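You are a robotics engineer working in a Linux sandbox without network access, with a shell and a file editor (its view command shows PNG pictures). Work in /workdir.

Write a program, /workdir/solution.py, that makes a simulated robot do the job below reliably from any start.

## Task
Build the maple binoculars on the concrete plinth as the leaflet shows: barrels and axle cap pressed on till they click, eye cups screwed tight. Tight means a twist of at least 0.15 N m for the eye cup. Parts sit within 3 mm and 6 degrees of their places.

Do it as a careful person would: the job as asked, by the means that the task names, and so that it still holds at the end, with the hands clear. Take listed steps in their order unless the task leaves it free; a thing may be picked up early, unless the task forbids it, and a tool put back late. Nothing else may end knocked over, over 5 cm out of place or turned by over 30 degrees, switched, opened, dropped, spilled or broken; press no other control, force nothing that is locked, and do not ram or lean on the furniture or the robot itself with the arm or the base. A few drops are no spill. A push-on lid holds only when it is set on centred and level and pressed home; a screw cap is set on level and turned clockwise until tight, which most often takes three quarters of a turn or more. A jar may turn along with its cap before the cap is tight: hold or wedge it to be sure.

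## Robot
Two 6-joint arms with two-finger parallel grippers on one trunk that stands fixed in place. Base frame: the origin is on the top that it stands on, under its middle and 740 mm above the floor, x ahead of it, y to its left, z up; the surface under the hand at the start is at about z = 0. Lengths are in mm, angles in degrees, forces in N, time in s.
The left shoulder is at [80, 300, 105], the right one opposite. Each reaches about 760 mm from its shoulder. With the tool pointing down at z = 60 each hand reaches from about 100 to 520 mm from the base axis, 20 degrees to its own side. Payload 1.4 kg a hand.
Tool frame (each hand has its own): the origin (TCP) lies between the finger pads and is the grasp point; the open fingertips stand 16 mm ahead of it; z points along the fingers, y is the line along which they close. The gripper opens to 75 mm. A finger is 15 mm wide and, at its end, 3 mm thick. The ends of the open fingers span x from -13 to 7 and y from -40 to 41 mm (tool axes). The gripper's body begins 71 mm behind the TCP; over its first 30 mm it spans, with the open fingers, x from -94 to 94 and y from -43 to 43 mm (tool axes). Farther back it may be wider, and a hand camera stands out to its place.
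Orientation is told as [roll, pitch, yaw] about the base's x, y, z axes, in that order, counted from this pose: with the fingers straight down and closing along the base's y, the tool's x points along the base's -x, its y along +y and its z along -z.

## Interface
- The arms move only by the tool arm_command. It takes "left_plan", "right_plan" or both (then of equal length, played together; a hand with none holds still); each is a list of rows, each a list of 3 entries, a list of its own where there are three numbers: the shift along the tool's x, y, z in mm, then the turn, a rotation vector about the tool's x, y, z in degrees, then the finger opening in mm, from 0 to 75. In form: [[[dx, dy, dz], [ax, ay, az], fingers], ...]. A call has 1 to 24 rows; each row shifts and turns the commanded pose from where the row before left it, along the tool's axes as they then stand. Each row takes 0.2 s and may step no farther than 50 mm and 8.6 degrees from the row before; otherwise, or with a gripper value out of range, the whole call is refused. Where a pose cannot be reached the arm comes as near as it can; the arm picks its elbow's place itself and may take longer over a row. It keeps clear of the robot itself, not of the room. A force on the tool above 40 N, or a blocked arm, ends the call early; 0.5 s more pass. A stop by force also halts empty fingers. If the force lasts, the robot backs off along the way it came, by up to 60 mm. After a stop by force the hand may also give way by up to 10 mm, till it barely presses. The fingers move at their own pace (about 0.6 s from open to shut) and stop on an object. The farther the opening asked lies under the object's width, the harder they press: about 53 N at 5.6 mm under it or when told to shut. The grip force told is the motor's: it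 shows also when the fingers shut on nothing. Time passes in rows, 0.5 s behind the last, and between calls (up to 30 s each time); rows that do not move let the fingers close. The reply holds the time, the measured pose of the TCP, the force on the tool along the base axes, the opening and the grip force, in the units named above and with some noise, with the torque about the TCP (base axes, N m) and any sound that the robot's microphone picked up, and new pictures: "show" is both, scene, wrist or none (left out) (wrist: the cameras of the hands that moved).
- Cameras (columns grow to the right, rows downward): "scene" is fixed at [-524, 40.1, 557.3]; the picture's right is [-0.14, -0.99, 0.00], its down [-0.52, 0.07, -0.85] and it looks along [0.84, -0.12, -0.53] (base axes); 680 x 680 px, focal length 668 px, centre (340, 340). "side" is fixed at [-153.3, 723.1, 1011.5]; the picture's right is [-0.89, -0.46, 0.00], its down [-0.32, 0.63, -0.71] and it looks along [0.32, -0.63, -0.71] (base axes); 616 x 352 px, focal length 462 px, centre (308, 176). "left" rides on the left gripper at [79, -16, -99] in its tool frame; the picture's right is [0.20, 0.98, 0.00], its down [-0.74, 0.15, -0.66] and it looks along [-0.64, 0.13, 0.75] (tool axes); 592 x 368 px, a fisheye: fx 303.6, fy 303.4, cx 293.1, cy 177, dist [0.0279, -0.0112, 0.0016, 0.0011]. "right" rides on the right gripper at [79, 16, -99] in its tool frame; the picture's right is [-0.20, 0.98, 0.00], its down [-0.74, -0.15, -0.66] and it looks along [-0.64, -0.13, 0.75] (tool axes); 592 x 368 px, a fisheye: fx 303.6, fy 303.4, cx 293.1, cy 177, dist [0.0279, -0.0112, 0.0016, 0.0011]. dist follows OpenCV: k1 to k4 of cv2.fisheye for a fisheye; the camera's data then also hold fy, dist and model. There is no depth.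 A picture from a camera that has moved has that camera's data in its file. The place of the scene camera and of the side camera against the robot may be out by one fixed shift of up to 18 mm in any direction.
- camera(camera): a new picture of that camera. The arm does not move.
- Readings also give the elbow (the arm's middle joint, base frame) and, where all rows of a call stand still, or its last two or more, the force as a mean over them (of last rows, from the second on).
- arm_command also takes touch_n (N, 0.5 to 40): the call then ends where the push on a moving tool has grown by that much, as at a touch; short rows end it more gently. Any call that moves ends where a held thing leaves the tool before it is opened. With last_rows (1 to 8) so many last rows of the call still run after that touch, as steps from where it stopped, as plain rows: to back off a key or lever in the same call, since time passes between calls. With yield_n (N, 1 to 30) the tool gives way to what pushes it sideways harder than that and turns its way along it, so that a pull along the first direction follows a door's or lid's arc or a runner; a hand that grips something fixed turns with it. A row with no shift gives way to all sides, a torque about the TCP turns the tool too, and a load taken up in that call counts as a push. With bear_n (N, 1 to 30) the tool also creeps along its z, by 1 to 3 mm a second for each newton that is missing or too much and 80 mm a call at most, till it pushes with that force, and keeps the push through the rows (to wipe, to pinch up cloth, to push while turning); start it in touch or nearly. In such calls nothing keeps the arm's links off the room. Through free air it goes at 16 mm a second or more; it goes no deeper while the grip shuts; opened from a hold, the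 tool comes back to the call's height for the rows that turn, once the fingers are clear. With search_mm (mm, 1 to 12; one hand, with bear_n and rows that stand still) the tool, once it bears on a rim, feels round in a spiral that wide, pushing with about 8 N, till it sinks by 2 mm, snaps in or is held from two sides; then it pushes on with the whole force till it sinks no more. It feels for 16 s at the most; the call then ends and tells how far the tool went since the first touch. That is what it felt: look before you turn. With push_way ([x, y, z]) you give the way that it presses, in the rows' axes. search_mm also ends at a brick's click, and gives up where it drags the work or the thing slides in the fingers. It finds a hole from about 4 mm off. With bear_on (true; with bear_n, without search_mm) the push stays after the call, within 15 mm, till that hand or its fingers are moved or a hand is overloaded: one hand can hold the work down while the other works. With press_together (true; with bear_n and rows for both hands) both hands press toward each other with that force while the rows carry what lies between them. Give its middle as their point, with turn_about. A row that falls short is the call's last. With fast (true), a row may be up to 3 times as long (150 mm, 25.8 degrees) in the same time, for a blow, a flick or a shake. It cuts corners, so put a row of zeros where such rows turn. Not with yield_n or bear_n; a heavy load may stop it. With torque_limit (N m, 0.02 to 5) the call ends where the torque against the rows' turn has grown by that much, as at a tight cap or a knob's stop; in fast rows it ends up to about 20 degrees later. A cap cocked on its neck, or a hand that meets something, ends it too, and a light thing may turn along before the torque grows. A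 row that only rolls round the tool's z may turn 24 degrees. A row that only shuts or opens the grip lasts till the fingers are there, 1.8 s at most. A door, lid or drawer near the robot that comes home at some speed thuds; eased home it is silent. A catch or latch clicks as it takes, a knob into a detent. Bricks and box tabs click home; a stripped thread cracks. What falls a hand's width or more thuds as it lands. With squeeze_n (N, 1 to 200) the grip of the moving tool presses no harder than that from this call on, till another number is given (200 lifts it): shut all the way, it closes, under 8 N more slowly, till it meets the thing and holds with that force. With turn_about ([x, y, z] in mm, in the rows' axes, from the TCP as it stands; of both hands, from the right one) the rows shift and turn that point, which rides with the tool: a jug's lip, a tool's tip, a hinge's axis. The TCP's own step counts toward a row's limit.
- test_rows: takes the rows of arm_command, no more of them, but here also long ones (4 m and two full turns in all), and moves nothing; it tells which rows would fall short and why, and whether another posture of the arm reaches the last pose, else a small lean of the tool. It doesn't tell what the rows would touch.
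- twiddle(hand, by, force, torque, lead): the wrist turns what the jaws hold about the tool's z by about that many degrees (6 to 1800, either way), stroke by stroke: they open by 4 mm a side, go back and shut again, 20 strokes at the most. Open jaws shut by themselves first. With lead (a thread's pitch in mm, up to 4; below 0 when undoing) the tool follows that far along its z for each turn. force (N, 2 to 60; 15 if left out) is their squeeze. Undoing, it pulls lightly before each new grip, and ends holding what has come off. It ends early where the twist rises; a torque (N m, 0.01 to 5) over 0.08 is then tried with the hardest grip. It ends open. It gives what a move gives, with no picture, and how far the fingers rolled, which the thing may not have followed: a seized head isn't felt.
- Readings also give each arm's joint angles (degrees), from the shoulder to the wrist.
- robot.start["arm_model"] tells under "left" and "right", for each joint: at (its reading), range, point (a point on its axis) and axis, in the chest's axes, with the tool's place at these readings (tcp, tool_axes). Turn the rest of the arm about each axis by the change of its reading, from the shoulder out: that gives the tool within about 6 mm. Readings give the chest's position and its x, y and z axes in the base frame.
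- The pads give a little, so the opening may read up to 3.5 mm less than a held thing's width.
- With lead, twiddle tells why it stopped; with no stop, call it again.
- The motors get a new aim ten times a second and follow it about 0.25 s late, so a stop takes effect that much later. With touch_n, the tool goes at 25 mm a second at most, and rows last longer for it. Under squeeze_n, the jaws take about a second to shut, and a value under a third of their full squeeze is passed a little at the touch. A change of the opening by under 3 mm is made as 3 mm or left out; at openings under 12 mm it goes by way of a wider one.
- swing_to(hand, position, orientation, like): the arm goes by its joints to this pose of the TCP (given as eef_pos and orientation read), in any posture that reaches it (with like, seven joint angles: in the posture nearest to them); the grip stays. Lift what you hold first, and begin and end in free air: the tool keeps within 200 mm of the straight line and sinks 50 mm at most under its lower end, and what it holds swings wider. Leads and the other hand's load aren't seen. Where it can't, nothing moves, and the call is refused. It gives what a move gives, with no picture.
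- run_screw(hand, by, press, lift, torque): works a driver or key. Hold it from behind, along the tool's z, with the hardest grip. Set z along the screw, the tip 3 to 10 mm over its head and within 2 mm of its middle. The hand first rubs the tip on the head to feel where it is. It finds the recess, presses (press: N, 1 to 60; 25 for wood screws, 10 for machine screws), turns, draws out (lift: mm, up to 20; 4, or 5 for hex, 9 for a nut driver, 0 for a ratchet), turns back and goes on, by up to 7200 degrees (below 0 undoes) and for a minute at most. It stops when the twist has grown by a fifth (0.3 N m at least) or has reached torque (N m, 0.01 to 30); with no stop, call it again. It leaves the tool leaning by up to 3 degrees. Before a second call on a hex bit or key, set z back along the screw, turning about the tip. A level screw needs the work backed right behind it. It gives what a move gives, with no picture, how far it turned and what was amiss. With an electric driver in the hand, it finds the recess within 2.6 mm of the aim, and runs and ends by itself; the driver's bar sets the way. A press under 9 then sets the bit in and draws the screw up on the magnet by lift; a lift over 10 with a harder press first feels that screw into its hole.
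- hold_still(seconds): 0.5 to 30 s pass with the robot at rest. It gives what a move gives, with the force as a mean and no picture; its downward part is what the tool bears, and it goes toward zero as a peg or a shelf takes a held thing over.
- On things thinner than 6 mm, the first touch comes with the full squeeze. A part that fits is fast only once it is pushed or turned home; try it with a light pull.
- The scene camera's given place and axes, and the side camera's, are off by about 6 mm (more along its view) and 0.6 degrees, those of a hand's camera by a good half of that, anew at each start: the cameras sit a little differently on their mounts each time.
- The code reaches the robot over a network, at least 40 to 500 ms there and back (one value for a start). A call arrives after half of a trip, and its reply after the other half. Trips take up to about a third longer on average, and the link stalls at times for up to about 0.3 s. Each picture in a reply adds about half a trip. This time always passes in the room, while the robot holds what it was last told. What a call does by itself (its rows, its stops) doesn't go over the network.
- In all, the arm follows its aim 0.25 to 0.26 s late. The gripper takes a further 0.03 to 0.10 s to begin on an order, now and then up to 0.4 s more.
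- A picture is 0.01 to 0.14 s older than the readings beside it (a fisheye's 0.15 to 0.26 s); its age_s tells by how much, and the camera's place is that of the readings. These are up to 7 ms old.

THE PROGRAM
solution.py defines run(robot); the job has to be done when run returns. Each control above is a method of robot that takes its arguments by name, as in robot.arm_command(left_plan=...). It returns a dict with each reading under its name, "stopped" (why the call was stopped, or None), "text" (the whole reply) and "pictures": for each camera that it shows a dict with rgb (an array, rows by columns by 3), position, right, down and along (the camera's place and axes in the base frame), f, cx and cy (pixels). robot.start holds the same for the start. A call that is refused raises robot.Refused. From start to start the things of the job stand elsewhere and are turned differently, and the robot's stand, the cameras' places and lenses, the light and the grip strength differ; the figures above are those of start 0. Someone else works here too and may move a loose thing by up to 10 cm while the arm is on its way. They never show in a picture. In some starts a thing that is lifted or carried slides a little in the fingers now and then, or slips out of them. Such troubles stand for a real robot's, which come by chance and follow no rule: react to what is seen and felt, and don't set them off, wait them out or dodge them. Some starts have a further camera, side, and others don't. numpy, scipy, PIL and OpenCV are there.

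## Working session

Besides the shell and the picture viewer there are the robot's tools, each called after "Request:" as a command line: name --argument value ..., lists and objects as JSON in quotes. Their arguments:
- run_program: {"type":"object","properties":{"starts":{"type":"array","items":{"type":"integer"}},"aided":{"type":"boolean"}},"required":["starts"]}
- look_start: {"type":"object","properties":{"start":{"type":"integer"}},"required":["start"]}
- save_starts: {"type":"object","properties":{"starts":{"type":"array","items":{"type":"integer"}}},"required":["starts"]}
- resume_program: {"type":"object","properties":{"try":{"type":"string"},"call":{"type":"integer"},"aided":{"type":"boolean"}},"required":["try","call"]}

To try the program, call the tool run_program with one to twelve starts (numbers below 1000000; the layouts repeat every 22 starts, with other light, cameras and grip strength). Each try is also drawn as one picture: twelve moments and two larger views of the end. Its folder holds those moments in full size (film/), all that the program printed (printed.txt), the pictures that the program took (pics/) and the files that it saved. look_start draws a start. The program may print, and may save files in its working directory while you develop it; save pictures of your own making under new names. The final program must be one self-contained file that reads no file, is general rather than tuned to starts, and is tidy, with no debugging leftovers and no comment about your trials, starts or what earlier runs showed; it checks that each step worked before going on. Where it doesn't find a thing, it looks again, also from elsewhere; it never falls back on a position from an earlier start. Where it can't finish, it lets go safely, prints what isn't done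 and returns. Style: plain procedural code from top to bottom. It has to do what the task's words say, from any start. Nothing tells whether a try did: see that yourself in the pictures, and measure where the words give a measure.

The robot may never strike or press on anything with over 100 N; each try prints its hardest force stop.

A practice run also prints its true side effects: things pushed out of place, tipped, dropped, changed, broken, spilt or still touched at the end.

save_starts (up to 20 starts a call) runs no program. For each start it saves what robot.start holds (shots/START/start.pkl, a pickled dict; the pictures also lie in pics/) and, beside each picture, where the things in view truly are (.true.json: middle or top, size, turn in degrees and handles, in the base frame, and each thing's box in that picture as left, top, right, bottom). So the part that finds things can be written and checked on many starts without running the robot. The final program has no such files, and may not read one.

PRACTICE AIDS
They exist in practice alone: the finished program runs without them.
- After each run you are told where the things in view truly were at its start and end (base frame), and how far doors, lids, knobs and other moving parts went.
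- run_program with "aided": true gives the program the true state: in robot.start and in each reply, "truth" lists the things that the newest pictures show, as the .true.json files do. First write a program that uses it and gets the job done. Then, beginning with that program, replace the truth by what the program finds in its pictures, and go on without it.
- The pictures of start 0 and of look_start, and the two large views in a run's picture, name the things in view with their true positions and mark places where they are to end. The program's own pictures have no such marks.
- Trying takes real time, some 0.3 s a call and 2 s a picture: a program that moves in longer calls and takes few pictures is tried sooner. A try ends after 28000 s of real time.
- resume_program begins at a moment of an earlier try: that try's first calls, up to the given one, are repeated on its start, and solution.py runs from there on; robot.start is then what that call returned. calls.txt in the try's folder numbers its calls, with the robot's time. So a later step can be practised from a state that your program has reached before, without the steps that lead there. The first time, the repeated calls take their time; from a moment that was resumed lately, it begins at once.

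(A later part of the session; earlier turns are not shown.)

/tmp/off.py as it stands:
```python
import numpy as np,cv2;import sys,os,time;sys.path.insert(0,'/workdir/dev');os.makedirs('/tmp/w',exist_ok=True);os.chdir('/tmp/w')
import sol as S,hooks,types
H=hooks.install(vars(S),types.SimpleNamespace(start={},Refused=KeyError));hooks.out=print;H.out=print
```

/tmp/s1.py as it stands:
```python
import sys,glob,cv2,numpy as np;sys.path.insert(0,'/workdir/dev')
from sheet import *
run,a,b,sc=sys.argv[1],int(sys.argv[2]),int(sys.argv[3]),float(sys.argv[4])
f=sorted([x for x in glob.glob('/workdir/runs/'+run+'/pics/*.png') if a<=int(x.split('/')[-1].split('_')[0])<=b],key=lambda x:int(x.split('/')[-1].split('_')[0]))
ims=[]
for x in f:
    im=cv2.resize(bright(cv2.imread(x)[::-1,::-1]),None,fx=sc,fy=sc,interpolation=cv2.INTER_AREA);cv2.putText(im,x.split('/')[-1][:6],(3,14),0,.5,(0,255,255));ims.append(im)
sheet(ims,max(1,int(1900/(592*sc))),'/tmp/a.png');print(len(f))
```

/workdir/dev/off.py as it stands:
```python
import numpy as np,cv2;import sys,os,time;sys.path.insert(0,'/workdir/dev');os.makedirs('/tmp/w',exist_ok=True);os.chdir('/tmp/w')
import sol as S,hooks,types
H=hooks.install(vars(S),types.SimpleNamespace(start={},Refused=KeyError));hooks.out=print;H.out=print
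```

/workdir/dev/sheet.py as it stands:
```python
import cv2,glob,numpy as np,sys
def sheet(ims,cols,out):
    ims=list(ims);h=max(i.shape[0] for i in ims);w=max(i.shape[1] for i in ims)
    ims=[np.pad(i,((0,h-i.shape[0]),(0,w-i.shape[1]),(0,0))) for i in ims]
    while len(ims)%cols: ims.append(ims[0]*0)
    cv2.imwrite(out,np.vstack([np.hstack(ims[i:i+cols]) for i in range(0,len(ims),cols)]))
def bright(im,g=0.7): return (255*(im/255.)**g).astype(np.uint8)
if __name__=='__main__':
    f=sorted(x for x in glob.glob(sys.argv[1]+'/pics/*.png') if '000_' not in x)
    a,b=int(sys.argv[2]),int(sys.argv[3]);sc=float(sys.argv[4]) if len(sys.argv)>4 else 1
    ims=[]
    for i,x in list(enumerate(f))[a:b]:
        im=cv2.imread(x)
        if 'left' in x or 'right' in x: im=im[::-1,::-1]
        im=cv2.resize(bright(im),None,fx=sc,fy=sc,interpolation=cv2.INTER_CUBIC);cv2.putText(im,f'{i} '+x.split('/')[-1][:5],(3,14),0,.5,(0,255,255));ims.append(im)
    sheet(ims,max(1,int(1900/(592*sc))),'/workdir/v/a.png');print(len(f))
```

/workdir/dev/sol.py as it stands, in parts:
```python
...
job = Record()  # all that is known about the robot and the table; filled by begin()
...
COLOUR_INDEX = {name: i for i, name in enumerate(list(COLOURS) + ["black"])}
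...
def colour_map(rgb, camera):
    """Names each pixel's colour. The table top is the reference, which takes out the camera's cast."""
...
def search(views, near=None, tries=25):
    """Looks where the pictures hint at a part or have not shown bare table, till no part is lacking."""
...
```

```bash
cd /workdir; cat src/4_find.py
```

```text
# ---------------------------------------------------------------- finding parts

def named(name):
    return [part for part in job.parts if part.name == name]


def lacking():
    return [name for name in SHAPES if len(named(name)) < (2 if name in PAIRED else 1)]


def add_part(name, pose):
    number = min(set(range(MOST_PARTS)) - {part.number for part in job.parts})
    part = Record(name=name, form=SHAPES[name], pose=pose, number=number, holder=None, built=False,
                  slot=slice(2 * ERRORS + 6 * number, 2 * ERRORS + 6 * number + 6))
    job.parts.append(part)
    level = 0.15 if slant(pose) < 1 else 1.0
    reset_doubt(part, [40, 40, level, level, level, 10])
    return part


def known(part):
    return any(other is part for other in job.parts)


def forget(part):
    if known(part):
        job.parts[:] = [other for other in job.parts if other is not part]
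        set_doubt(part.slot, np.zeros(6))


def lose(part, place):
    """Forgets a part that has got away near a place, and may have fallen over."""
    job.dropped.add(part.name)
    job.last_place = place
    forget(part)


def rests(name):
    """The poses in which a part is looked for, each with the period of its turn about the vertical."""
    form = SHAPES[name]
    fallen = form.fallen if name == "barrel" or name in job.dropped else []
    return [(np.eye(4), form.period)] + [(rest, form.period if on_head(rest) else 360) for rest in fallen]


def guesses(view, blob, name, blind):
    """For each way that a kind of part may rest, the poses that cover a patch of colour best, with their overlaps."""
    form = SHAPES[name]
    rows, columns = np.nonzero(blob)
    centre, to_camera, best = np.array([columns.mean(), rows.mean()]), inv(view.pose), []
    for rest, period in rests(name):
        middle = apply(rest, np.vstack(form.body)).mean(0)
        aim, found = on_level(view, centre, middle[2]), []
        if norm(aim - view.pose[:3, 3]) > 30 * form.size:
            continue
        for yaw in range(0, max(period, 1), 12):
            pose = shift(*aim[:2]) @ turn(2, yaw) @ shift(*-middle[:2]) @ rest
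            mask = silhouette(view, form.body, to_camera @ pose)
            moments = cv2.moments(mask & ~blind, True)
            if not 0.5 < moments["m00"] / len(rows) < 2:
                continue
            pose[:3, 3] += aim - on_level(view, np.array([moments["m10"], moments["m01"]]) / moments["m00"], middle[2])
            mask = silhouette(view, form.body, to_camera @ pose)
            whole, mask = cv2.countNonZero(mask), mask & ~blind
            if cv2.countNonZero(mask) > 0.6 * whole:
                found.append((cv2.countNonZero(mask & blob) / cv2.countNonZero(mask | blob), name, pose))
        found.sort(key=lambda guess: -guess[0])
        best += found[:3] + [guess for guess in found[3:] if form.size < 15 and guess[0] > found[0][0] - 0.12]
    return best


def band_round(mask):
    return cv2.dilate(mask, np.ones((13, 13))) > cv2.dilate(mask, np.ones((7, 7)))


def table_round(view, mask, blind):
    """The share of bare table in a band round a mask."""
    around = band_round(mask) & (blind == 0)
    return np.mean(view.colours[around] == COLOUR_INDEX["table"]) if around.any() else 0


WARM = ("maple", "walnut", "red")


def warm_colour(view, blob):
    """Tells the warm colours apart by a whole patch, since glare makes single pixels look alike."""
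    table = view.tone[band_round(blob) & (view.colours == COLOUR_INDEX["table"])]
    light = np.log(view.tone[blob > 0] / np.median(table, 0))
    red, green = np.percentile([light[:, 0] - light[:, 1], light[:, 1]], 75, axis=1)
    return "red" if red > 0.78 else "walnut" if red - 0.3 * green > 0.43 else "maple"


def identify(view, patch, blind, wanted):
    """The wanted part that a patch of colour plainly shows, with its pose and fit; or None."""
    kinds = [name for name, form in SHAPES.items() if form.colour == patch.colour]
    if patch.area < 60 or not set(kinds) & set(wanted):
        return None
    found = [guess for name in kinds for guess in guesses(view, patch.blob, name, blind) if guess[0] > 0.6]
    if not any(name in wanted for _, name, _ in found):
        return None
    scored = []
    for overlap, name, pose in found:
        part = add_part(name, pose)
        fit = try_part(view, part, farthest=3)
        forget(part)
        if fit and fit.share > 0.55:
            scored.append(Record(score=overlap + fit.share, name=name, pose=pose, fit=fit))
    best = max(scored, key=lambda entry: entry.score - 0.1 * lies(entry.pose), default=None)
    if not best or best.score < max([1.35] + [entry.score + 0.12 for entry in scored if entry.name != best.name]):
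        return None
    if lies(best.pose):  # its pin may seem to be hidden behind it, but the pose that shows the pin has more edges
        rivals = [entry for entry in scored if lies(entry.pose) and entry.score > best.score - 0.12]
        best = max(rivals, key=lambda entry: entry.fit.length)
    on_table = table_round(view, silhouette(view, SHAPES[best.name].body, best.fit.pose), blind) > 0.55
    last = job.surveyed and set(kinds) & set(lacking()) == {best.name} and patch.whole > 0.7
    plain = patch.whole > 0.93 or len(kinds) == 1 or best.fit.share > 0.8 and (best.fit.length > 150 or last)
    return best if on_table and plain and best.name in wanted else None


def patches(view, wanted):
    """The patches of colour that stand alone on the table and may be wanted parts, and where nothing can be told."""
    blind = view.hand.copy()
    for thing in job.parts + job.leaflet + job.planned:
        if in_picture(view, thing):
            blind |= cv2.dilate(silhouette(view, thing.form.hulls, seen_pose(view, thing)), np.ones((5, 5)))
    beside_blind, found = cv2.dilate(blind, np.ones((3, 3))), []
    for colours in sorted({WARM if SHAPES[name].colour in WARM else (SHAPES[name].colour,) for name in wanted}):
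        mask = np.isin(view.colours, [COLOUR_INDEX[colour] for colour in colours]).astype(np.uint8) & ~blind
        mask = cv2.morphologyEx(mask, cv2.MORPH_OPEN, np.ones((3, 3)))
        for contour in cv2.findContours(mask, cv2.RETR_EXTERNAL, cv2.CHAIN_APPROX_NONE)[0]:
            rim, blob = contour[:, 0], cv2.drawContours(np.zeros_like(blind), [contour], 0, 1, -1)
            if within(view, rim, 1).mean() > 0.6 and table_round(view, blob, blind) > 0.4:
                found.append(Record(area=cv2.countNonZero(blob), blob=blob, pixel=rim.mean(0),
                                    colour=warm_colour(view, blob) if colours is WARM else colours[0],
                                    whole=np.mean(within(view, rim, 1) & (sample(beside_blind, rim) == 0))))
    return sorted(found, key=lambda patch: -patch.area), blind


def reconsider(view, part, share):
    """Forgets a part that fits badly if it is plainly gone, or if its patch plainly shows something else."""
    pose, doubt = seen_pose(view, part), job.doubt.copy()
    near = norm(pose[:3, 3]) < 20 * part.form.size
    gone = job.surveyed and near and part.number not in view.seen and colour_share(view, part, pose, "table") > 0.6
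    forget(part)
    if gone:
        return
    mask = silhouette(view, part.form.body, pose)
    found, blind = patches(view, [part.name])
    patch = next((patch for patch in found if (mask & patch.blob).sum() > 0.2 * patch.area), None)
    guess = patch and identify(view, patch, blind, SHAPES)
    if not guess or guess.fit.share < share + 0.15:
        job.parts.append(part)
        job.doubt = doubt
    elif guess.name in lacking():
        use_fit(view, add_part(guess.name, guess.pose), guess.fit)


def read_view(view):
    """Learns all that a hand's picture shows of the known parts, and adds the lacking ones that it shows."""
    for part, share in absorb(view):
        reconsider(view, part, share)
    if lacking():
        found, blind = patches(view, lacking())
        for patch in found:
            guess = identify(view, patch, blind, lacking())
            if guess:
                use_fit(view, add_part(guess.name, guess.pose), guess.fit)
```

```bash
cd /workdir; cat runs/048_start132/printed.txt; python3 /tmp/s1.py 048_start132 455 475 1.0
```

```text
Trying again: the bridge has not stayed on.
Trying again: the bridge has not stayed on.
Trying again: the bridge is not to be found.
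Trying again: the bridge is not where it was.
Trying again: the bridge is not to be found.
Trying again: the bridge is not to be found.
Trying again: the bridge is not to be found.
Trying again: the bridge is not to be found.
Trying again: the bridge is not to be found.
Trying again: the bridge is not to be found.
Trying again: the bridge is not to be found.
Trying again: the bridge is not to be found.
Stopping: too many tries have failed.
Not done: bridge, prism housing, prism housing, yoke, focus ring, dioptre ring, axle cap, long eyepiece, short eyepiece, eye cup, eye cup.
6
```

View /tmp/a.png

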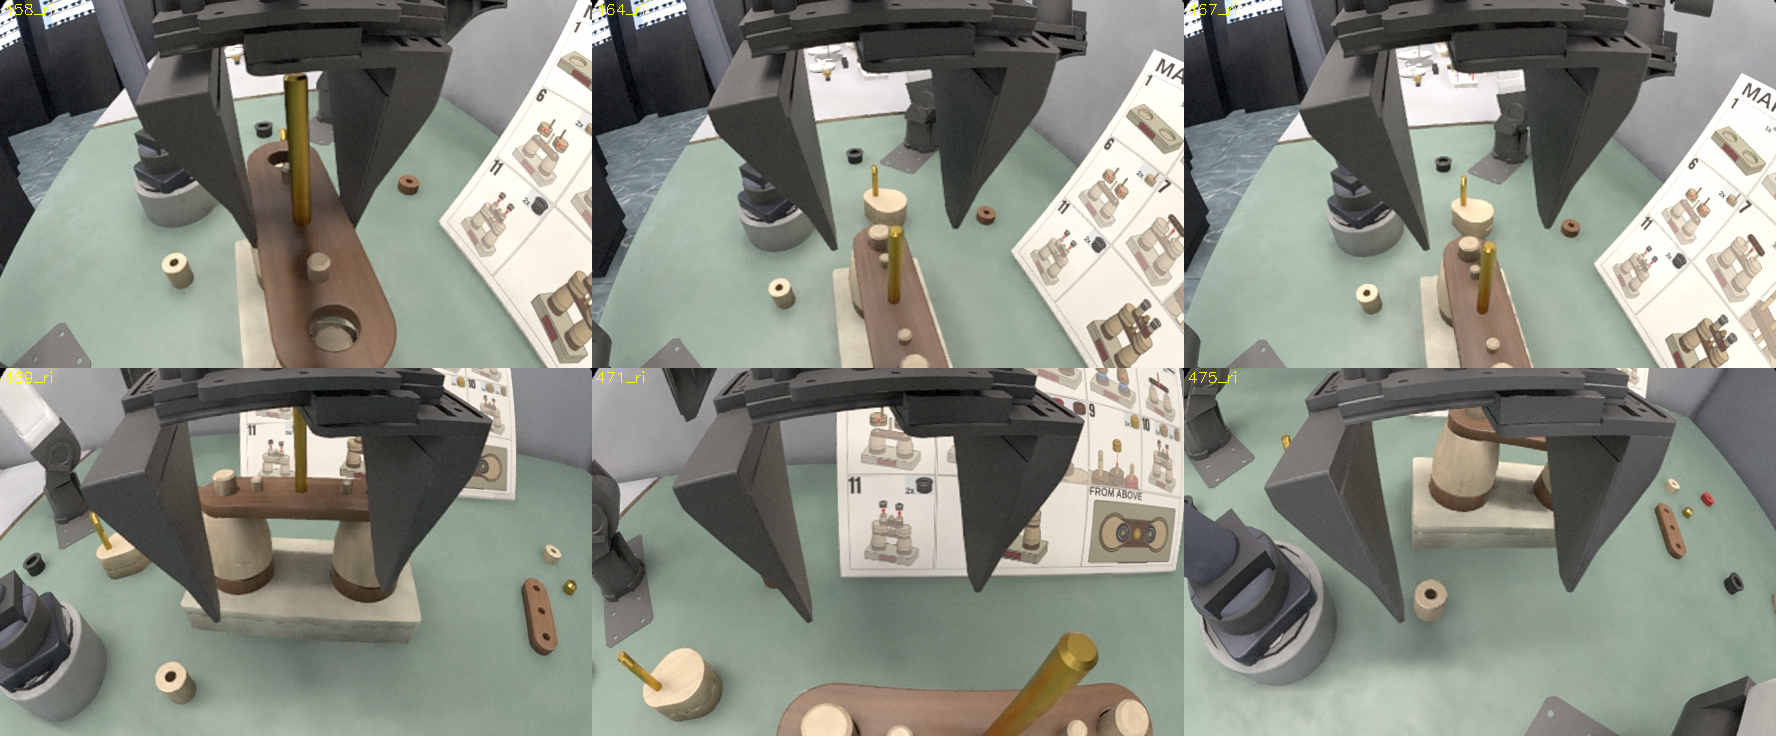

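```bash
cd /workdir; cat > /tmp/c1.py <<'E'
exec(open('/tmp/off.py').read())
import glob
S.job.table_colour={}
pal=np.array([(0,160,0),(150,150,150),(220,220,200),(255,220,150),(140,70,30),(255,0,0),(0,0,255),(255,255,0),(100,200,255),(0,0,0)],np.uint8)
ims=[]
fs=sorted(glob.glob('/workdir/runs/048_start132/pics/*_right.png'),key=lambda x:int(x.split('/')[-1].split('_')[0]))
for f in fs:
    n=int(f.split('/')[-1].split('_')[0])
    if n>552: break
    rgb=cv2.imread(f)[...,::-1].copy()
    c=S.colour_map(rgb,'right')
    if n in(464,467,469,549,551):
        ims.append(np.vstack([rgb[::-1,::-1,::-1],pal[c][::-1,::-1,::-1]]))
        if n==464:
            r=c[::-1,::-1][270:360,275:330];print({k:round(float((r==i).mean()),2) for k,i in S.COLOUR_INDEX.items()})
            l=np.log(rgb[::-1,::-1][320:350,280:295].reshape(-1,3).astype(float)+6).mean(0);print(np.array([l[0]-l[1],l[2]-l[1],l[1]])-S.job.table_colour['right'])
cv2.imwrite('/tmp/a.png',cv2.resize(np.hstack(ims),None,fx=.66,fy=.66,interpolation=cv2.INTER_AREA))
E
python3 /tmp/c1.py
```

```text
{'table': 0.0, 'grey': 0.0, 'concrete': 0.02, 'maple': 0.86, 'walnut': 0.03, 'red': 0.0, 'blue': 0.0, 'brass': 0.07, 'floor': 0.0, 'black': 0.01}
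[ 0.35 -0.04 -0.54]
```

View /tmp/a.png

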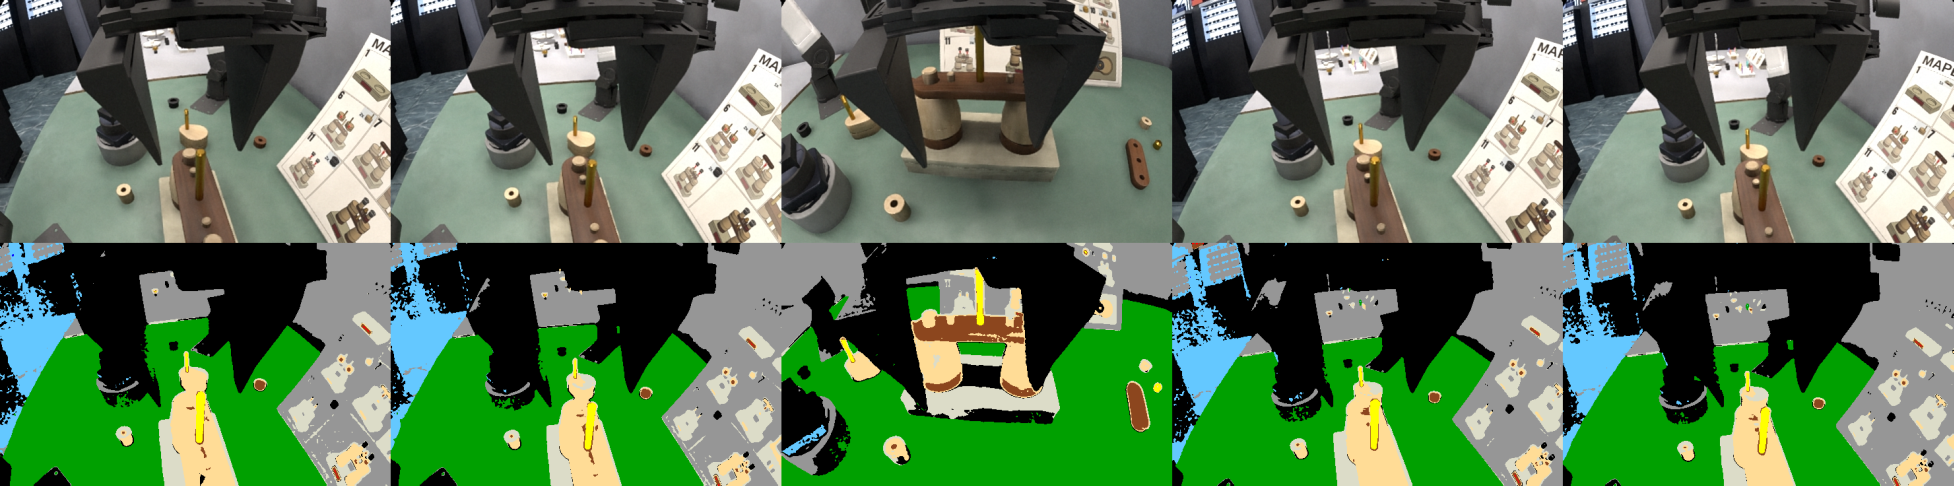

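```bash
cd /workdir; ls runs | cut -c1-3 | sort -u | tr '\n' ' '; echo; ls -d runs/*/ov | wc -l; cat > /tmp/c2.py <<'E'
import glob,re,collections,numpy as np
D=collections.defaultdict(list)
for f in sorted(glob.glob('/workdir/runs/0[34]*/log.txt')):
    L=open(f).read().split('\n');name=None
    for i,l in enumerate(L):
        m=re.search(r'carry_out === (\d+) (.*) cpu',l)
        if m: name=m.group(2)
        m=re.search(r'^\[(\d+)\]( *) find_on_guides -> (\S+)',l)
        if m:
            v=float(m.group(3));D[name].append(v)
            if not v>0.55: print(f.split('/')[-2],name,l[:90],'|',L[i+1][:80])
for k,v in D.items(): print(k,len(v),np.nanpercentile(v,[0,2,10,50]).round(2),np.isnan(v).sum())
E
python3 /tmp/c2.py
```

```text
003 004 005 006 007 008 009 010 011 012 013 014 015 016 017 018 019 020 021 022 023 024 025 026 027 028 029 030 031 032 033 035 036 037 038 039 040 041 042 043 044 045 047 048 
67
033_start29 focus ring [435]   find_on_guides -> 0.44 [0. 0. 0. 0.] | [435] carry_out -> PLACED focus ring [0. 0. 0. 0.] slant 0.0
038_start22 focus ring [734]   find_on_guides -> 0.52 [-0.41  0.8   0.5   0.  ] | [734] carry_out -> PLACED focus ring [-0.41  0.8   0.5   0.  ] slant 0.8
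038_start24 eye cup [1042]   find_on_guides -> 0.46 [0.  0.  3.7 0. ] | [1042]  screw_tight 
038_start26 focus ring [581]   find_on_guides -> 0.48 [0. 0. 0. 0.] | [581] carry_out -> PLACED focus ring [0. 0. 0. 0.] slant 0.0
039_start20 bridge [301] find_on_guides -> 0.27 [ 0. -0.  0.  0.] | [301] search ['bridge']
039_start20 axle cap [546] find_on_guides -> 0.19 [ 0. -0.  0.  0.] | [546] search ['axle cap']
039_start21 axle cap [902] find_on_guides -> 0.33 [-0. -0.  0.  0.] | [902] search ['axle cap']
039_start21 short eyepiece [1050] find_on_guides -> 0.40 [-0.  0.  0.  0.] | [1050] search ['short eyepiece']
039_start21 short eyepiece [1109] find_on_guides -> 0.46 [0. 0. 0. 0.] | [1109] search ['short eyepiece']
039_start21 short eyepiece [1170] find_on_guides -> 0.00 [ 0. -0.  0.  0.] | [1170] search ['short eyepiece']
039_start21 short eyepiece [1231] find_on_guides -> 0.00 [0. 0. 0. 0.] | [1231] search ['short eyepiece']
039_start21 short eyepiece [1290] find_on_guides -> 0.00 [ 0. -0.  0.  0.] | [1290] search ['short eyepiece']
039_start21 short eyepiece [1352] find_on_guides -> 0.47 [0. 0. 0. 0.] | [1352] search ['short eyepiece']
039_start21 short eyepiece [1412] find_on_guides -> 0.51 [ 0.25  0.52 -1.67  0.  ] | [1412] search ['short eyepiece']
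039_start21 short eyepiece [1471] find_on_guides -> 0.00 [ 0. -0.  0.  0.] | [1471] search ['short eyepiece']
039_start22 bridge [392] find_on_guides -> 0.18 [ 0. -0.  0.  0.] | [392] search ['bridge']
039_start22 dioptre ring [658] find_on_guides -> 0.30 [0. 0. 0. 0.] | [658] search ['dioptre ring']
039_start23 lens hood [108] find_on_guides -> 0.26 [-0.  0.  0.  0.] | [108] search ['lens hood']
039_start23 dioptre ring [591] find_on_guides -> 0.19 [0. 0. 0. 0.] | [591] search ['dioptre ring']
039_start24 bridge [1115] find_on_guides -> 0.19 [ 0. -0.  0.  0.] | [1115] search ['bridge']
039_start25 lens hood [147] find_on_guides -> 0.27 [0. 0. 0. 0.] | [147] search ['lens hood']
039_start25 dioptre ring [982] find_on_guides -> 0.41 [ 0. -0.  0.  0.] | [982] search ['dioptre ring']
039_start27 focus ring [584]   find_on_guides -> 0.51 [0.6  0.72 0.12 0.  ] | [584] carry_out -> PLACED focus ring [0.6  0.72 0.12 0.  ] slant 0.6
039_start27 dioptre ring [604] find_on_guides -> 0.46 [0. 0. 0. 0.] | [604] search ['dioptre ring']
039_start27 long eyepiece [745] find_on_guides -> 0.31 [-0.  0.  0.  0.] | [745] search ['long eyepiece']
039_start31 yoke [541] find_on_guides -> 0.31 [0. 0. 0. 0.] | [541] search ['yoke']
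039_start31 dioptre ring [1066] find_on_guides -> 0.36 [0. 0. 0. 0.] | [1066] search ['dioptre ring']
039_start31 eye cup [1414]   find_on_guides -> 0.26 [-0.   0.   3.7  0. ] | [1414]  screw_tight 
039_start31 eye cup [1421] find_on_guides -> 0.30 [0.  0.  3.7 0. ] | [1421] search ['eye cup']
039_start31 eye cup [1495] find_on_guides -> 0.00 [0.  0.  3.7 0. ] | [1495] search ['eye cup']
039_start31 eye cup [1577] find_on_guides -> 0.00 [0.  0.  3.7 0. ] | [1577] search ['eye cup']
039_start31 eye cup [1652] find_on_guides -> 0.00 [0.  0.  3.7 0. ] | [1652] search ['eye cup']
039_start31 eye cup [1730] find_on_guides -> 0.00 [0.  0.  3.7 0. ] | [1730] search ['eye cup']
039_start31 eye cup [1814] find_on_guides -> 0.00 [-0.   0.   3.7  0. ] | [1814] search ['eye cup']
039_start31 eye cup [1887] find_on_guides -> 0.00 [0.  0.  3.7 0. ] | [1887] search ['eye cup']
039_start32 focus ring [539] find_on_guides -> 0.27 [ 0. -0.  0.  0.] | [539] search ['focus ring']
039_start32 short eyepiece [722] find_on_guides -> 0.34 [0. 0. 0. 0.] | [722] search ['short eyepiece']
039_start32 eye cup [983]   find_on_guides -> 0.32 [0.  0.  3.7 0. ] | [983]  screw_tight 
039_start32 eye cup [990] find_on_guides -> 0.29 [0.  0.  3.7 0. ] | [990] search ['eye cup']
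039_start37 short eyepiece [707] find_on_guides -> 0.32 [0. 0. 0. 0.] | [707] search ['short eyepiece']
039_start37 short eyepiece [766] find_on_guides -> 0.00 [0. 0. 0. 0.] | [766] search ['short eyepiece']
039_start37 short eyepiece [825] find_on_guides -> 0.00 [0. 0. 0. 0.] | [825] search ['short eyepiece']
039_start37 eye cup [908] find_on_guides -> 0.22 [0.  0.  3.7 0. ] | [908] search ['eye cup']
039_start39 prism housing [558] find_on_guides -> 0.21 [0. 0. 0. 0.] | [558] search ['prism housing']
039_start40 prism housing [358] find_on_guides -> 0.36 [0. 0. 0. 0.] | [358] search ['prism housing']
040_start44 axle cap [655] find_on_guides -> 0.25 [-0.  0.  0.  0.] | [655] search ['axle cap']
040_start48 prism housing [440] find_on_guides -> 0.25 [ 0. -0.  0.  0.] | [440] search ['prism housing']
040_start50 bridge [351] find_on_guides -> 0.16 [-0.  0.  0.  0.] | [351] search ['bridge']
040_start51 focus ring [484] find_on_guides -> 0.51 [ 1.81 -1.4  13.95  0.  ] | [484] search ['focus ring']
040_start51 focus ring [597]   find_on_guides -> 0.43 [0. 0. 0. 0.] | [597] carry_out -> PLACED focus ring [0. 0. 0. 0.] slant 0.0
040_start52 focus ring [526] find_on_guides -> 0.22 [0. 0. 0. 0.] | [526] search ['focus ring']
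040_start53 prism housing [466] find_on_guides -> 0.04 [0. 0. 0. 0.] | [466] search ['prism housing']
040_start56 short eyepiece [732] find_on_guides -> 0.35 [ 0. -0.  0.  0.] | [732] search ['short eyepiece']
040_start57 dioptre ring [453] find_on_guides -> 0.20 [0. 0. 0. 0.] | [453] search ['dioptre ring']
040_start58 bridge [343] find_on_guides -> 0.29 [ 0. -0.  0.  0.] | [343] search ['bridge']
040_start63 lens hood [105] find_on_guides -> 0.31 [0. 0. 0. 0.] | [105] search ['lens hood']
040_start63 focus ring [1125]   find_on_guides -> 0.53 [ 0.12 -0.22  0.12  0.  ] | [1125] carry_out -> PLACED focus ring [ 0.12 -0.22  0.12  0.  ] slant 0.6
043_start70 focus ring [569]   find_on_guides -> 0.55 [ 0.28 -0.47  1.01  0.  ] | [569] carry_out -> PLACED focus ring [ 0.28 -0.47  1.01  0.  ] slant 0.4
043_start73 focus ring [559]   find_on_guides -> 0.44 [0. 0. 0. 0.] | [559] carry_out -> PLACED focus ring [0. 0. 0. 0.] slant 0.0
047_start128 focus ring [516]   find_on_guides -> 0.41 [0. 0. 0. 0.] | [516] carry_out -> PLACED focus ring [0. 0. 0. 0.] slant 0.0
047_start88 focus ring [514]   find_on_guides -> 0.38 [0. 0. 0. 0.] | [514] carry_out -> PLACED focus ring [0. 0. 0. 0.] slant 0.0
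047_start94 focus ring [491]   find_on_guides -> 0.53 [-0.08 -0.2   0.62  0.  ] | [491] carry_out -> PLACED focus ring [-0.08 -0.2   0.62  0.  ] slant 0.7
eye cup 131 [0.   0.   0.71 0.84] 0
lens hood 141 [0.26 0.57 0.69 0.77] 0
lens 140 [0.61 0.74 0.95 0.98] 0
barrel 135 [0.72 0.75 0.78 0.86] 0
bridge 72 [0.16 0.18 0.86 0.94] 0
prism housing 134 [0.04 0.32 0.79 0.89] 0
yoke 64 [0.31 0.81 0.85 0.91] 0
focus ring 67 [0.22 0.31 0.46 0.64] 0
dioptre ring 69 [0.19 0.24 0.83 0.91] 0
axle cap 66 [0.19 0.27 0.75 0.86] 0
long eyepiece 65 [0.31 0.63 0.84 0.96] 0
short eyepiece 74 [0.   0.   0.34 0.91] 0
None 1 [0.82 0.82 0.82 0.82] 0
```

```bash
cd /workdir; cat /tmp/q18.py; python3 /tmp/q18.py barrel | tail -130 | cut -c1-200
```

```text
import sys;sys.path.insert(0,'/workdir/dev')
from dv import *
import os,re,collections
for d in sorted(glob.glob('/workdir/runs/04[0-7]*')):
    run=os.path.basename(d)
    if not os.path.exists(d+'/log.txt'): continue
    txt=open(d+'/log.txt').read().split('\n');cur=None;last=0;L=None
    for l in txt:
        m=re.match(r'\[(\d+)\] carry_out === (\d+) (.*?) cpu',l)
        if m: cur=m[3]
        m=re.match(r'\[(\d+)\]\s+look (.)',l)
        if m: last=int(m[1]);arm={'r':'right','l':'left'}[m[2]]
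        m=re.match(r'\[(\d+)\]\s+press ->',l)
        if m and cur==sys.argv[1]:
            L=L or {x[0]:x for x in log(run)};n=int(m[1]);r0=L[n-1][3]
            ks=[k for k in range(last+1,n+1) if arm+'_eef_pos' in L[k][3]]
            p0=np.array(L[ks[0]][3][arm+'_eef_pos'])
            print(run[1:].replace('_start',' '),'r%d'%np.hypot(p0[0]-60,abs(p0[1])-300),' '.join('%.1f/%.0f%s'%(L[k][3][arm+'_eef_pos'][2]-p0[2],L[k][3][arm+'_force'][2],'*' if L[k][3].get('heard') else '') for k in ks),re.sub(r' F .*','',l.split('->')[1])[:90])
40 44 r283 0.0/-1 -2.8/8 -4.6/14 -7.2/18* -4.8/-2  al/ac [ 0.85 -0.64] over-top -6.2 over-seat 1.1 tilt [2.11 0.79] yaw 0.0
40 44 r308 0.0/2 -2.8/9 -6.5/13 -7.1/21 -13.0/22* -6.8/1  al/ac [-3.26 -2.15] over-top -7.7 over-seat -0.4 tilt [3.52 0.57] yaw 0.0
40 46 r238 0.0/2 -0.5/9 -2.9/16 -6.4/20* -4.5/0  al/ac [-0.29 -0.12] over-top -5.7 over-seat 1.6 tilt [2.26 0.12] yaw 0.0
40 46 r178 0.0/2 -1.2/9 -3.2/14 -6.1/16* -4.4/-1  al/ac [-0.14  0.31] over-top -5.7 over-seat 1.6 tilt [1.23 1.58] yaw 0.0
40 48 r303 0.0/-1 -1.5/10 -6.1/26* -5.0/1  al/ac [0.06 1.09] over-top -6.1 over-seat 1.2 tilt [ 1.85 -0.09] yaw 0.0
40 48 r355 0.0/1 -2.6/10 -8.3/15* -5.8/-1  al/ac [-0.55 -0.14] over-top -6.7 over-seat 0.6 tilt [1.69 0.21] yaw 0.0
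40 50 r319 0.0/-2 -2.0/8 -4.4/15 -7.4/21* -4.9/2  al/ac [ 0.47 -1.19] over-top -6.2 over-seat 1.1 tilt [2.33 0.44] yaw 0.0
40 50 r361 0.0/-2 -3.7/8 -5.5/16 -10.1/19* -5.1/-3  al/ac [0.4  0.41] over-top -6.0 over-seat 1.3 tilt [1.33 0.54] yaw 0.0
40 51 r298 0.0/1 -1.4/9 -3.7/16 -10.1/20* -5.5/-1  al/ac [-0.31  0.69] over-top -7.3 over-seat -0.0 tilt [ 1.73 -0.58] yaw 0.0
40 51 r400 0.0/1 -0.4/10 -1.2/17 -6.5/23 -6.9/27 -0.9/2 -0.6/1 -0.6/1  al/ac [ 1.25 -0.04] over-top 0.2 over-seat 7.5 tilt [0.64 0.59] yaw 0.0
40 51 r400 0.0/1 -2.6/10 -7.2/18* -6.3/-3  al/ac [-0.08 -0.86] over-top -7.6 over-seat -0.3 tilt [1.58 0.28] yaw 0.0
40 52 r328 0.0/1 -1.7/8 -6.4/16* -5.0/-2  al/ac [-0.57  0.63] over-top -6.0 over-seat 1.3 tilt [2.07 0.08] yaw 0.0
40 52 r269 0.0/-0 -0.7/8 -1.4/16 -4.2/21 -6.5/24 -7.3/30 -1.1/1  al/ac [-0.42  0.13] over-top -1.0 over-seat 6.3 tilt [0.97 0.81] yaw 0.0
40 52 r267 0.0/-1 -1.6/9 -4.5/9 -6.8/19* -5.4/1  al/ac [-1.32  1.8 ] over-top -6.7 over-seat 0.6 tilt [1.54 0.66] yaw 0.0
40 53 r330 0.0/-1 -0.7/9 -1.7/17 -3.4/21 -7.5/24 -8.5/30 -0.6/1  al/ac [-0.88  0.08] over-top 0.7 over-seat 8.0 tilt [0.56 0.5 ] yaw 0.0
40 53 r330 0.0/-1 -2.1/9 -4.4/14 -8.5/20* -5.9/-0  al/ac [-0.23  1.48] over-top -5.8 over-seat 1.5 tilt [0.84 0.44] yaw 0.0
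40 53 r271 0.0/0 -1.8/8 -4.5/14 -8.7/18* -5.1/-2  al/ac [0.1  0.35] over-top -6.0 over-seat 1.3 tilt [ 2.03 -0.13] yaw 0.0
40 56 r297 0.0/1 -1.3/9 -3.5/14 -7.4/18* -5.9/-1  al/ac [-3.23 -2.32] over-top -7.6 over-seat -0.3 tilt [2.69 0.76] yaw 0.0
40 56 r346 0.0/-0 -2.7/10 -5.3/14 -8.6/20* -6.1/1  al/ac [ 0.05 -1.17] over-top -6.3 over-seat 1.0 tilt [1.66 0.3 ] yaw 0.0
40 57 r255 0.0/0 -1.1/9 -3.2/14 -6.6/18* -4.7/-0  al/ac [-1.28 -0.58] over-top -6.2 over-seat 1.1 tilt [2.77 0.19] yaw 0.0
40 57 r291 0.0/0 -2.3/8 -4.6/14 -7.8/19* -5.7/-3  al/ac [-1.5   0.37] over-top -7.7 over-seat -0.4 tilt [2.14 0.67] yaw 0.0
40 58 r305 0.0/-1 -2.6/7 -5.0/14 -8.6/18* -5.7/1  al/ac [-0.35  0.49] over-top -7.0 over-seat 0.3 tilt [2.01 0.55] yaw 0.0
40 58 r358 0.0/1 -2.9/8 -6.5/14 -10.5/19* -5.6/0  al/ac [-0.35 -0.57] over-top -6.9 over-seat 0.4 tilt [ 1.66 -0.03] yaw 0.0
40 63 r320 0.0/-0 -3.0/7 -6.0/13 -9.2/18* -5.6/1  al/ac [-0.97 -1.43] over-top -5.9 over-seat 1.4 tilt [1.84 0.25] yaw 0.0
40 63 r392 0.0/1 -3.8/8 -7.0/14 -11.1/20* -5.6/2  al/ac [-1.5   0.73] over-top -6.0 over-seat 1.3 tilt [1.61 0.21] yaw 0.0
40 65 r303 0.0/1 -2.2/9 -4.7/15 -8.1/20* -5.2/1  al/ac [-0.7   0.57] over-top -6.4 over-seat 0.9 tilt [1.53 0.54] yaw 0.0
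40 65 r356 0.0/-1 -3.3/7 -6.2/16 -10.5/18* -6.3/-1  al/ac [-1.56  0.59] over-top -7.0 over-seat 0.3 tilt [1.49 0.27] yaw 0.0
43 66 r284 0.0/1 -1.4/8 -3.9/13 -7.0/19* -4.5/-0  al/ac [0.48 1.04] over-top -5.6 over-seat 1.7 tilt [2.3  0.18] yaw 0.0
43 66 r309 0.0/-2 -2.1/8 -4.3/15 -8.7/18* -6.4/0  al/ac [-3.54 -0.65] over-top -6.8 over-seat 0.5 tilt [2.84 0.64] yaw 0.0
43 67 r308 0.0/-2 -2.3/8 -4.4/16 -7.8/20* -6.2/1  al/ac [-0.87 -1.09] over-top -7.3 over-seat -0.0 tilt [1.81 0.43] yaw 0.0
43 67 r354 0.0/1 -2.1/9 -7.5/16* -5.5/0  al/ac [-0.79 -1.02] over-top -6.3 over-seat 1.0 tilt [1.97 0.47] yaw 0.0
43 68 r239 0.0/-0 -1.6/9 -3.0/14 -6.6/18* -4.8/-1  al/ac [-2.12 -0.31] over-top -6.4 over-seat 0.9 tilt [2.5  0.43] yaw 0.0
43 68 r179 0.0/1 -0.4/8 -1.8/13 -5.3/19 -7.2/22 -8.3/25* -4.9/-2  al/ac [-3.01 -1.08] over-top -6.9 over-seat 0.4 tilt [3.03 2.22] yaw 0.0
43 69 r329 0.0/0 -2.0/9 -4.1/16 -8.3/20* -5.6/-0  al/ac [-0.92 -0.41] over-top -6.5 over-seat 0.8 tilt [1.55 0.32] yaw 0.0
43 69 r302 0.0/1 -1.5/10 -3.9/16 -9.0/20* -4.8/-1  al/ac [-0.27 -0.38] over-top -5.7 over-seat 1.6 tilt [ 1.88 -0.31] yaw 0.0
43 70 r302 0.0/-1 -1.8/9 -4.3/15 -8.8/20* -7.3/-1  al/ac [-3.38 -0.74] over-top -8.4 over-seat -1.1 tilt [2.74 0.39] yaw 0.0
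43 70 r355 0.0/1 -3.4/9 -7.9/17* -5.5/0  al/ac [-0.07 -1.52] over-top -6.3 over-seat 1.0 tilt [ 1.62 -0.03] yaw 0.0
43 71 r368 0.0/0 -3.3/8 -6.0/15 -9.6/18* -6.5/0  al/ac [-0.44 -0.  ] over-top -7.0 over-seat 0.3 tilt [1.18 0.6 ] yaw 0.0
43 71 r284 0.0/-2 -1.8/8 -4.2/15 -7.1/18* -4.7/0  al/ac [-1.01  0.28] over-top -6.5 over-seat 0.8 tilt [2.08 0.49] yaw 0.0
43 72 r322 0.0/1 -2.1/10 -4.8/16 -8.1/20* -5.7/1  al/ac [-1.05  1.64] over-top -6.6 over-seat 0.7 tilt [1.34 0.22] yaw 0.0
43 72 r362 0.0/1 -2.7/9 -5.8/14 -8.9/20* -5.8/0  al/ac [-1.12 -0.08] over-top -6.5 over-seat 0.8 tilt [ 1.53 -0.07] yaw 0.0
43 73 r297 0.0/1 -1.3/10 -4.8/12* -5.2/-4  al/ac [ 0.62 -1.27] over-top -6.8 over-seat 0.5 tilt [ 1.44 -0.38] yaw 0.0
43 73 r400 0.0/-2 -2.1/10 -6.9/16* -6.2/-1  al/ac [-0.28 -0.25] over-top -7.0 over-seat 0.3 tilt [1.8  0.25] yaw 0.0
43 74 r327 0.0/-1 0.0/-0 -5.6/-1 -7.4/9 -10.3/16 -13.5/21* -11.1/-0  al/ac [-0.74  0.28] over-top -6.7 over-seat 0.6 tilt [1.6  0.43] yaw 0.0
43 74 r267 0.0/0 -1.0/8 -3.6/16 -6.6/19* -4.9/1  al/ac [-1.01  0.16] over-top -6.1 over-seat 1.2 tilt [1.93 0.6 ] yaw 0.0
43 75 r328 0.0/-1 -2.7/9 -7.7/16* -6.1/-2  al/ac [ 0.52 -0.18] over-top -6.4 over-seat 0.9 tilt [1.59 0.05] yaw 0.0
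43 75 r269 0.0/-1 -1.7/8 -4.4/14 -9.1/19* -5.5/-2  al/ac [-0.4   0.36] over-top -6.8 over-seat 0.5 tilt [2.11 0.2 ] yaw 0.0
43 76 r291 0.0/1 -1.4/9 -3.9/15 -7.0/18* -4.9/-2  al/ac [-0.8  -0.64] over-top -6.3 over-seat 1.0 tilt [2.1  0.26] yaw 0.0
43 76 r255 0.0/-2 -1.0/8 -3.1/16 -6.4/18* -4.9/-1  al/ac [-1.08  0.3 ] over-top -6.8 over-seat 0.5 tilt [1.82 0.55] yaw 0.0
43 77 r291 0.0/-1 -1.9/8 -4.8/14 -8.2/18* -5.3/-0  al/ac [-0.26 -0.7 ] over-top -6.6 over-seat 0.7 tilt [2.04 0.95] yaw 0.0
43 77 r342 0.0/-3 -3.4/8 -6.7/14 -10.7/18* -5.8/-0  al/ac [-0.08  0.68] over-top -7.0 over-seat 0.3 tilt [1.8 0.5] yaw 0.0
47 128 r240 0.0/2 -1.0/8 -2.9/14 -6.7/18* -5.3/-0  al/ac [-0.28 -0.98] over-top -6.3 over-seat 1.0 tilt [1.99 0.51] yaw 0.0
47 128 r337 0.0/1 -2.1/9 -4.5/15 -9.8/19* -7.0/1  al/ac [-1.26  1.06] over-top -7.3 over-seat -0.0 tilt [1.69 0.1 ] yaw 0.0
47 129 r320 0.0/-1 -2.7/8 -5.3/13 -9.8/17* -6.3/0  al/ac [-1.82  0.16] over-top -7.1 over-seat 0.2 tilt [2.4 0.6] yaw 0.0
47 129 r391 0.0/-0 -3.8/9 -7.5/14 -11.3/17* -7.0/0  al/ac [-1.43 -0.21] over-top -7.6 over-seat -0.3 tilt [1.79 0.33] yaw 0.0
47 88 r284 0.0/-1 -2.0/9 -4.1/14 -8.0/18* -5.5/0  al/ac [-2.53  0.85] over-top -6.8 over-seat 0.5 tilt [1.64 0.4 ] yaw 0.0
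47 88 r308 0.0/0 -2.4/8 -4.6/14 -8.6/20* -6.4/3  al/ac [-1.    0.21] over-top -7.0 over-seat 0.3 tilt [2.03 0.54] yaw 0.0
47 89 r305 0.0/-0 -1.6/8 -3.8/14 -6.5/20* -5.1/-1  al/ac [-0.15 -0.51] over-top -6.1 over-seat 1.2 tilt [2.13 0.9 ] yaw 0.0
47 89 r351 0.0/1 -2.4/9 -5.0/16 -9.6/20* -5.9/-1  al/ac [0.47 0.38] over-top -6.6 over-seat 0.7 tilt [ 1.49 -0.26] yaw 0.0
47 90 r240 0.0/1 -0.8/8 -3.1/15 -6.3/20* -5.1/-1  al/ac [-1.   -0.96] over-top -6.6 over-seat 0.7 tilt [1.92 0.36] yaw 0.0
47 90 r179 0.0/2 -0.8/10 -3.2/13 -5.8/17 -7.3/20 -8.4/28* -4.5/0  al/ac [-1.19 -0.96] over-top -6.2 over-seat 1.1 tilt [1.93 2.29] yaw 0.0
47 91 r328 0.0/2 -1.9/10 -4.2/14 -7.1/21* -5.8/-1  al/ac [-0.61 -0.25] over-top -5.8 over-seat 1.5 tilt [1.54 0.2 ] yaw 0.0
47 91 r299 0.0/0 -1.4/9 -3.7/14 -6.6/19* -5.2/-2  al/ac [-0.08 -0.95] over-top -7.0 over-seat 0.3 tilt [1.72 0.41] yaw 0.0
47 92 r301 0.0/-1 -1.8/9 -5.4/10 -7.1/19* -5.1/-0  al/ac [-0.35 -0.91] over-top -6.0 over-seat 1.3 tilt [2.36 0.2 ] yaw 0.0
47 92 r352 0.0/0 -2.5/10 -5.3/16 -9.5/19* -5.7/2  al/ac [ 0.76 -1.62] over-top -6.3 over-seat 1.0 tilt [ 1.37 -0.31] yaw 0.0
47 93 r367 0.0/0 -2.7/9 -5.5/14 -8.8/20* -5.8/0  al/ac [ 0.13 -0.86] over-top -6.9 over-seat 0.4 tilt [1.51 0.17] yaw 0.0
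47 93 r284 0.0/2 -1.9/9 -4.2/14 -7.2/19* -5.5/1  al/ac [-0.87  0.53] over-top -6.5 over-seat 0.8 tilt [ 2.   -0.18] yaw 0.0
47 94 r320 0.0/1 -2.1/8 -4.7/15 -8.2/18* -5.8/2  al/ac [-0.8  -1.34] over-top -6.7 over-seat 0.6 tilt [1.29 0.86] yaw 0.0
47 94 r361 0.0/1 -2.1/9 -5.2/16 -8.6/20* -5.3/2  al/ac [-1.35 -0.02] over-top -6.5 over-seat 0.8 tilt [1.55 0.23] yaw 0.0
47 95 r297 0.0/0 -0.9/9 -5.7/17* -5.4/-1  al/ac [ 0.39 -0.27] over-top -7.0 over-seat 0.3 tilt [ 1.35 -0.73] yaw 0.0
47 95 r400 0.0/0 -2.3/9 -6.7/16* -6.0/-3  al/ac [0.95 1.19] over-top -6.1 over-seat 1.2 tilt [ 1.32 -0.07] yaw 0.0
47 96 r327 0.0/-2 -2.0/10 -7.1/16* -5.4/2  al/ac [-0.34  0.32] over-top -6.3 over-seat 1.0 tilt [1.65 0.59] yaw 0.0
47 96 r267 0.0/-0 -1.6/10 -3.3/15 -6.2/19* -5.0/0  al/ac [-0.69 -0.75] over-top -6.1 over-seat 1.2 tilt [2.26 0.61] yaw 0.0
47 97 r328 0.0/0 -2.5/10 -4.7/16 -8.8/21* -6.3/0  al/ac [-0.67  0.19] over-top -7.8 over-seat -0.5 tilt [1.65 0.64] yaw 0.0
47 97 r270 0.0/-0 -1.6/9 -3.8/14 -9.4/18* -5.5/-1  al/ac [-1.4   0.39] over-top -6.9 over-seat 0.4 tilt [2.24 0.78] yaw 0.0
```

```bash
cd /workdir; ls -d runs/*/ov | cut -d/ -f2 | tr '\n' ' '; echo; ls runs/047_start128/st | head -50 | tr '\n' ' '; nproc; cat dev/ed.py
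```

```text
039_start20 039_start21 039_start22 039_start23 039_start24 039_start25 039_start27 039_start31 039_start32 039_start37 039_start39 039_start40 040_start44 040_start46 040_start48 040_start50 040_start51 040_start52 040_start53 040_start56 040_start57 040_start58 040_start63 040_start65 041_start44 041_start45 041_start46 041_start47 041_start48 041_start49 041_start50 041_start51 041_start52 041_start53 042_start46 042_start51 042_start52 042_start54 042_start55 042_start58 042_start60 042_start62 043_start66 043_start67 043_start68 043_start69 043_start70 043_start71 043_start72 043_start73 043_start74 043_start75 043_start76 043_start77 044_start69 047_start128 047_start129 047_start88 047_start89 047_start90 047_start91 047_start92 047_start93 047_start94 047_start95 047_start96 047_start97 
0036_move_nearer.pkl 0036_pick.pkl 0058_move_nearer.pkl 0058_pick.pkl 0084_carry_out.pkl 0084_pick.pkl 0097_put_on.pkl 0105_engage.pkl 0125_carry_out.pkl 0125_pick.pkl 0139_put_on.pkl 0145_engage.pkl 0155_carry_out.pkl 0155_pick.pkl 0167_put_on.pkl 0174_engage.pkl 0185_carry_out.pkl 0185_pick.pkl 0199_put_on.pkl 0208_engage.pkl 0222_carry_out.pkl 0222_pick.pkl 0240_carry_out.pkl 0240_pick.pkl 0250_put_on.pkl 0258_engage.pkl 0272_carry_out.pkl 0272_pick.pkl 0285_put_on.pkl 0294_engage.pkl 0310_carry_out.pkl 0310_pick.pkl 0321_put_on.pkl 0329_engage.pkl 0358_carry_out.pkl 0358_pick.pkl 0370_put_on.pkl 0378_engage.pkl 0391_carry_out.pkl 0391_pick.pkl 0403_put_on.pkl 0409_engage.pkl 0422_carry_out.pkl 0422_pick.pkl 0436_put_on.pkl 0442_engage.pkl 0462_carry_out.pkl 0462_pick.pkl 0486_carry_out.pkl 0486_pick.pkl 2
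import os
def path(f): return '/workdir/'+f if os.path.exists('/workdir/'+f) else '/workdir/src/'+f+'.py'
def sub(f,a,b,n=1):
    f=path(f);s=open(f).read();assert a in s,(f,a);open(f,'w').write(s.replace(a,b) if n==0 else s.replace(a,b,n))
def cut(f,a,b,new):
    f=path(f);s=open(f).read();i=s.index(a);j=s.index(b,i+1) if b else len(s);open(f,'w').write(s[:i]+new+s[j:])
```

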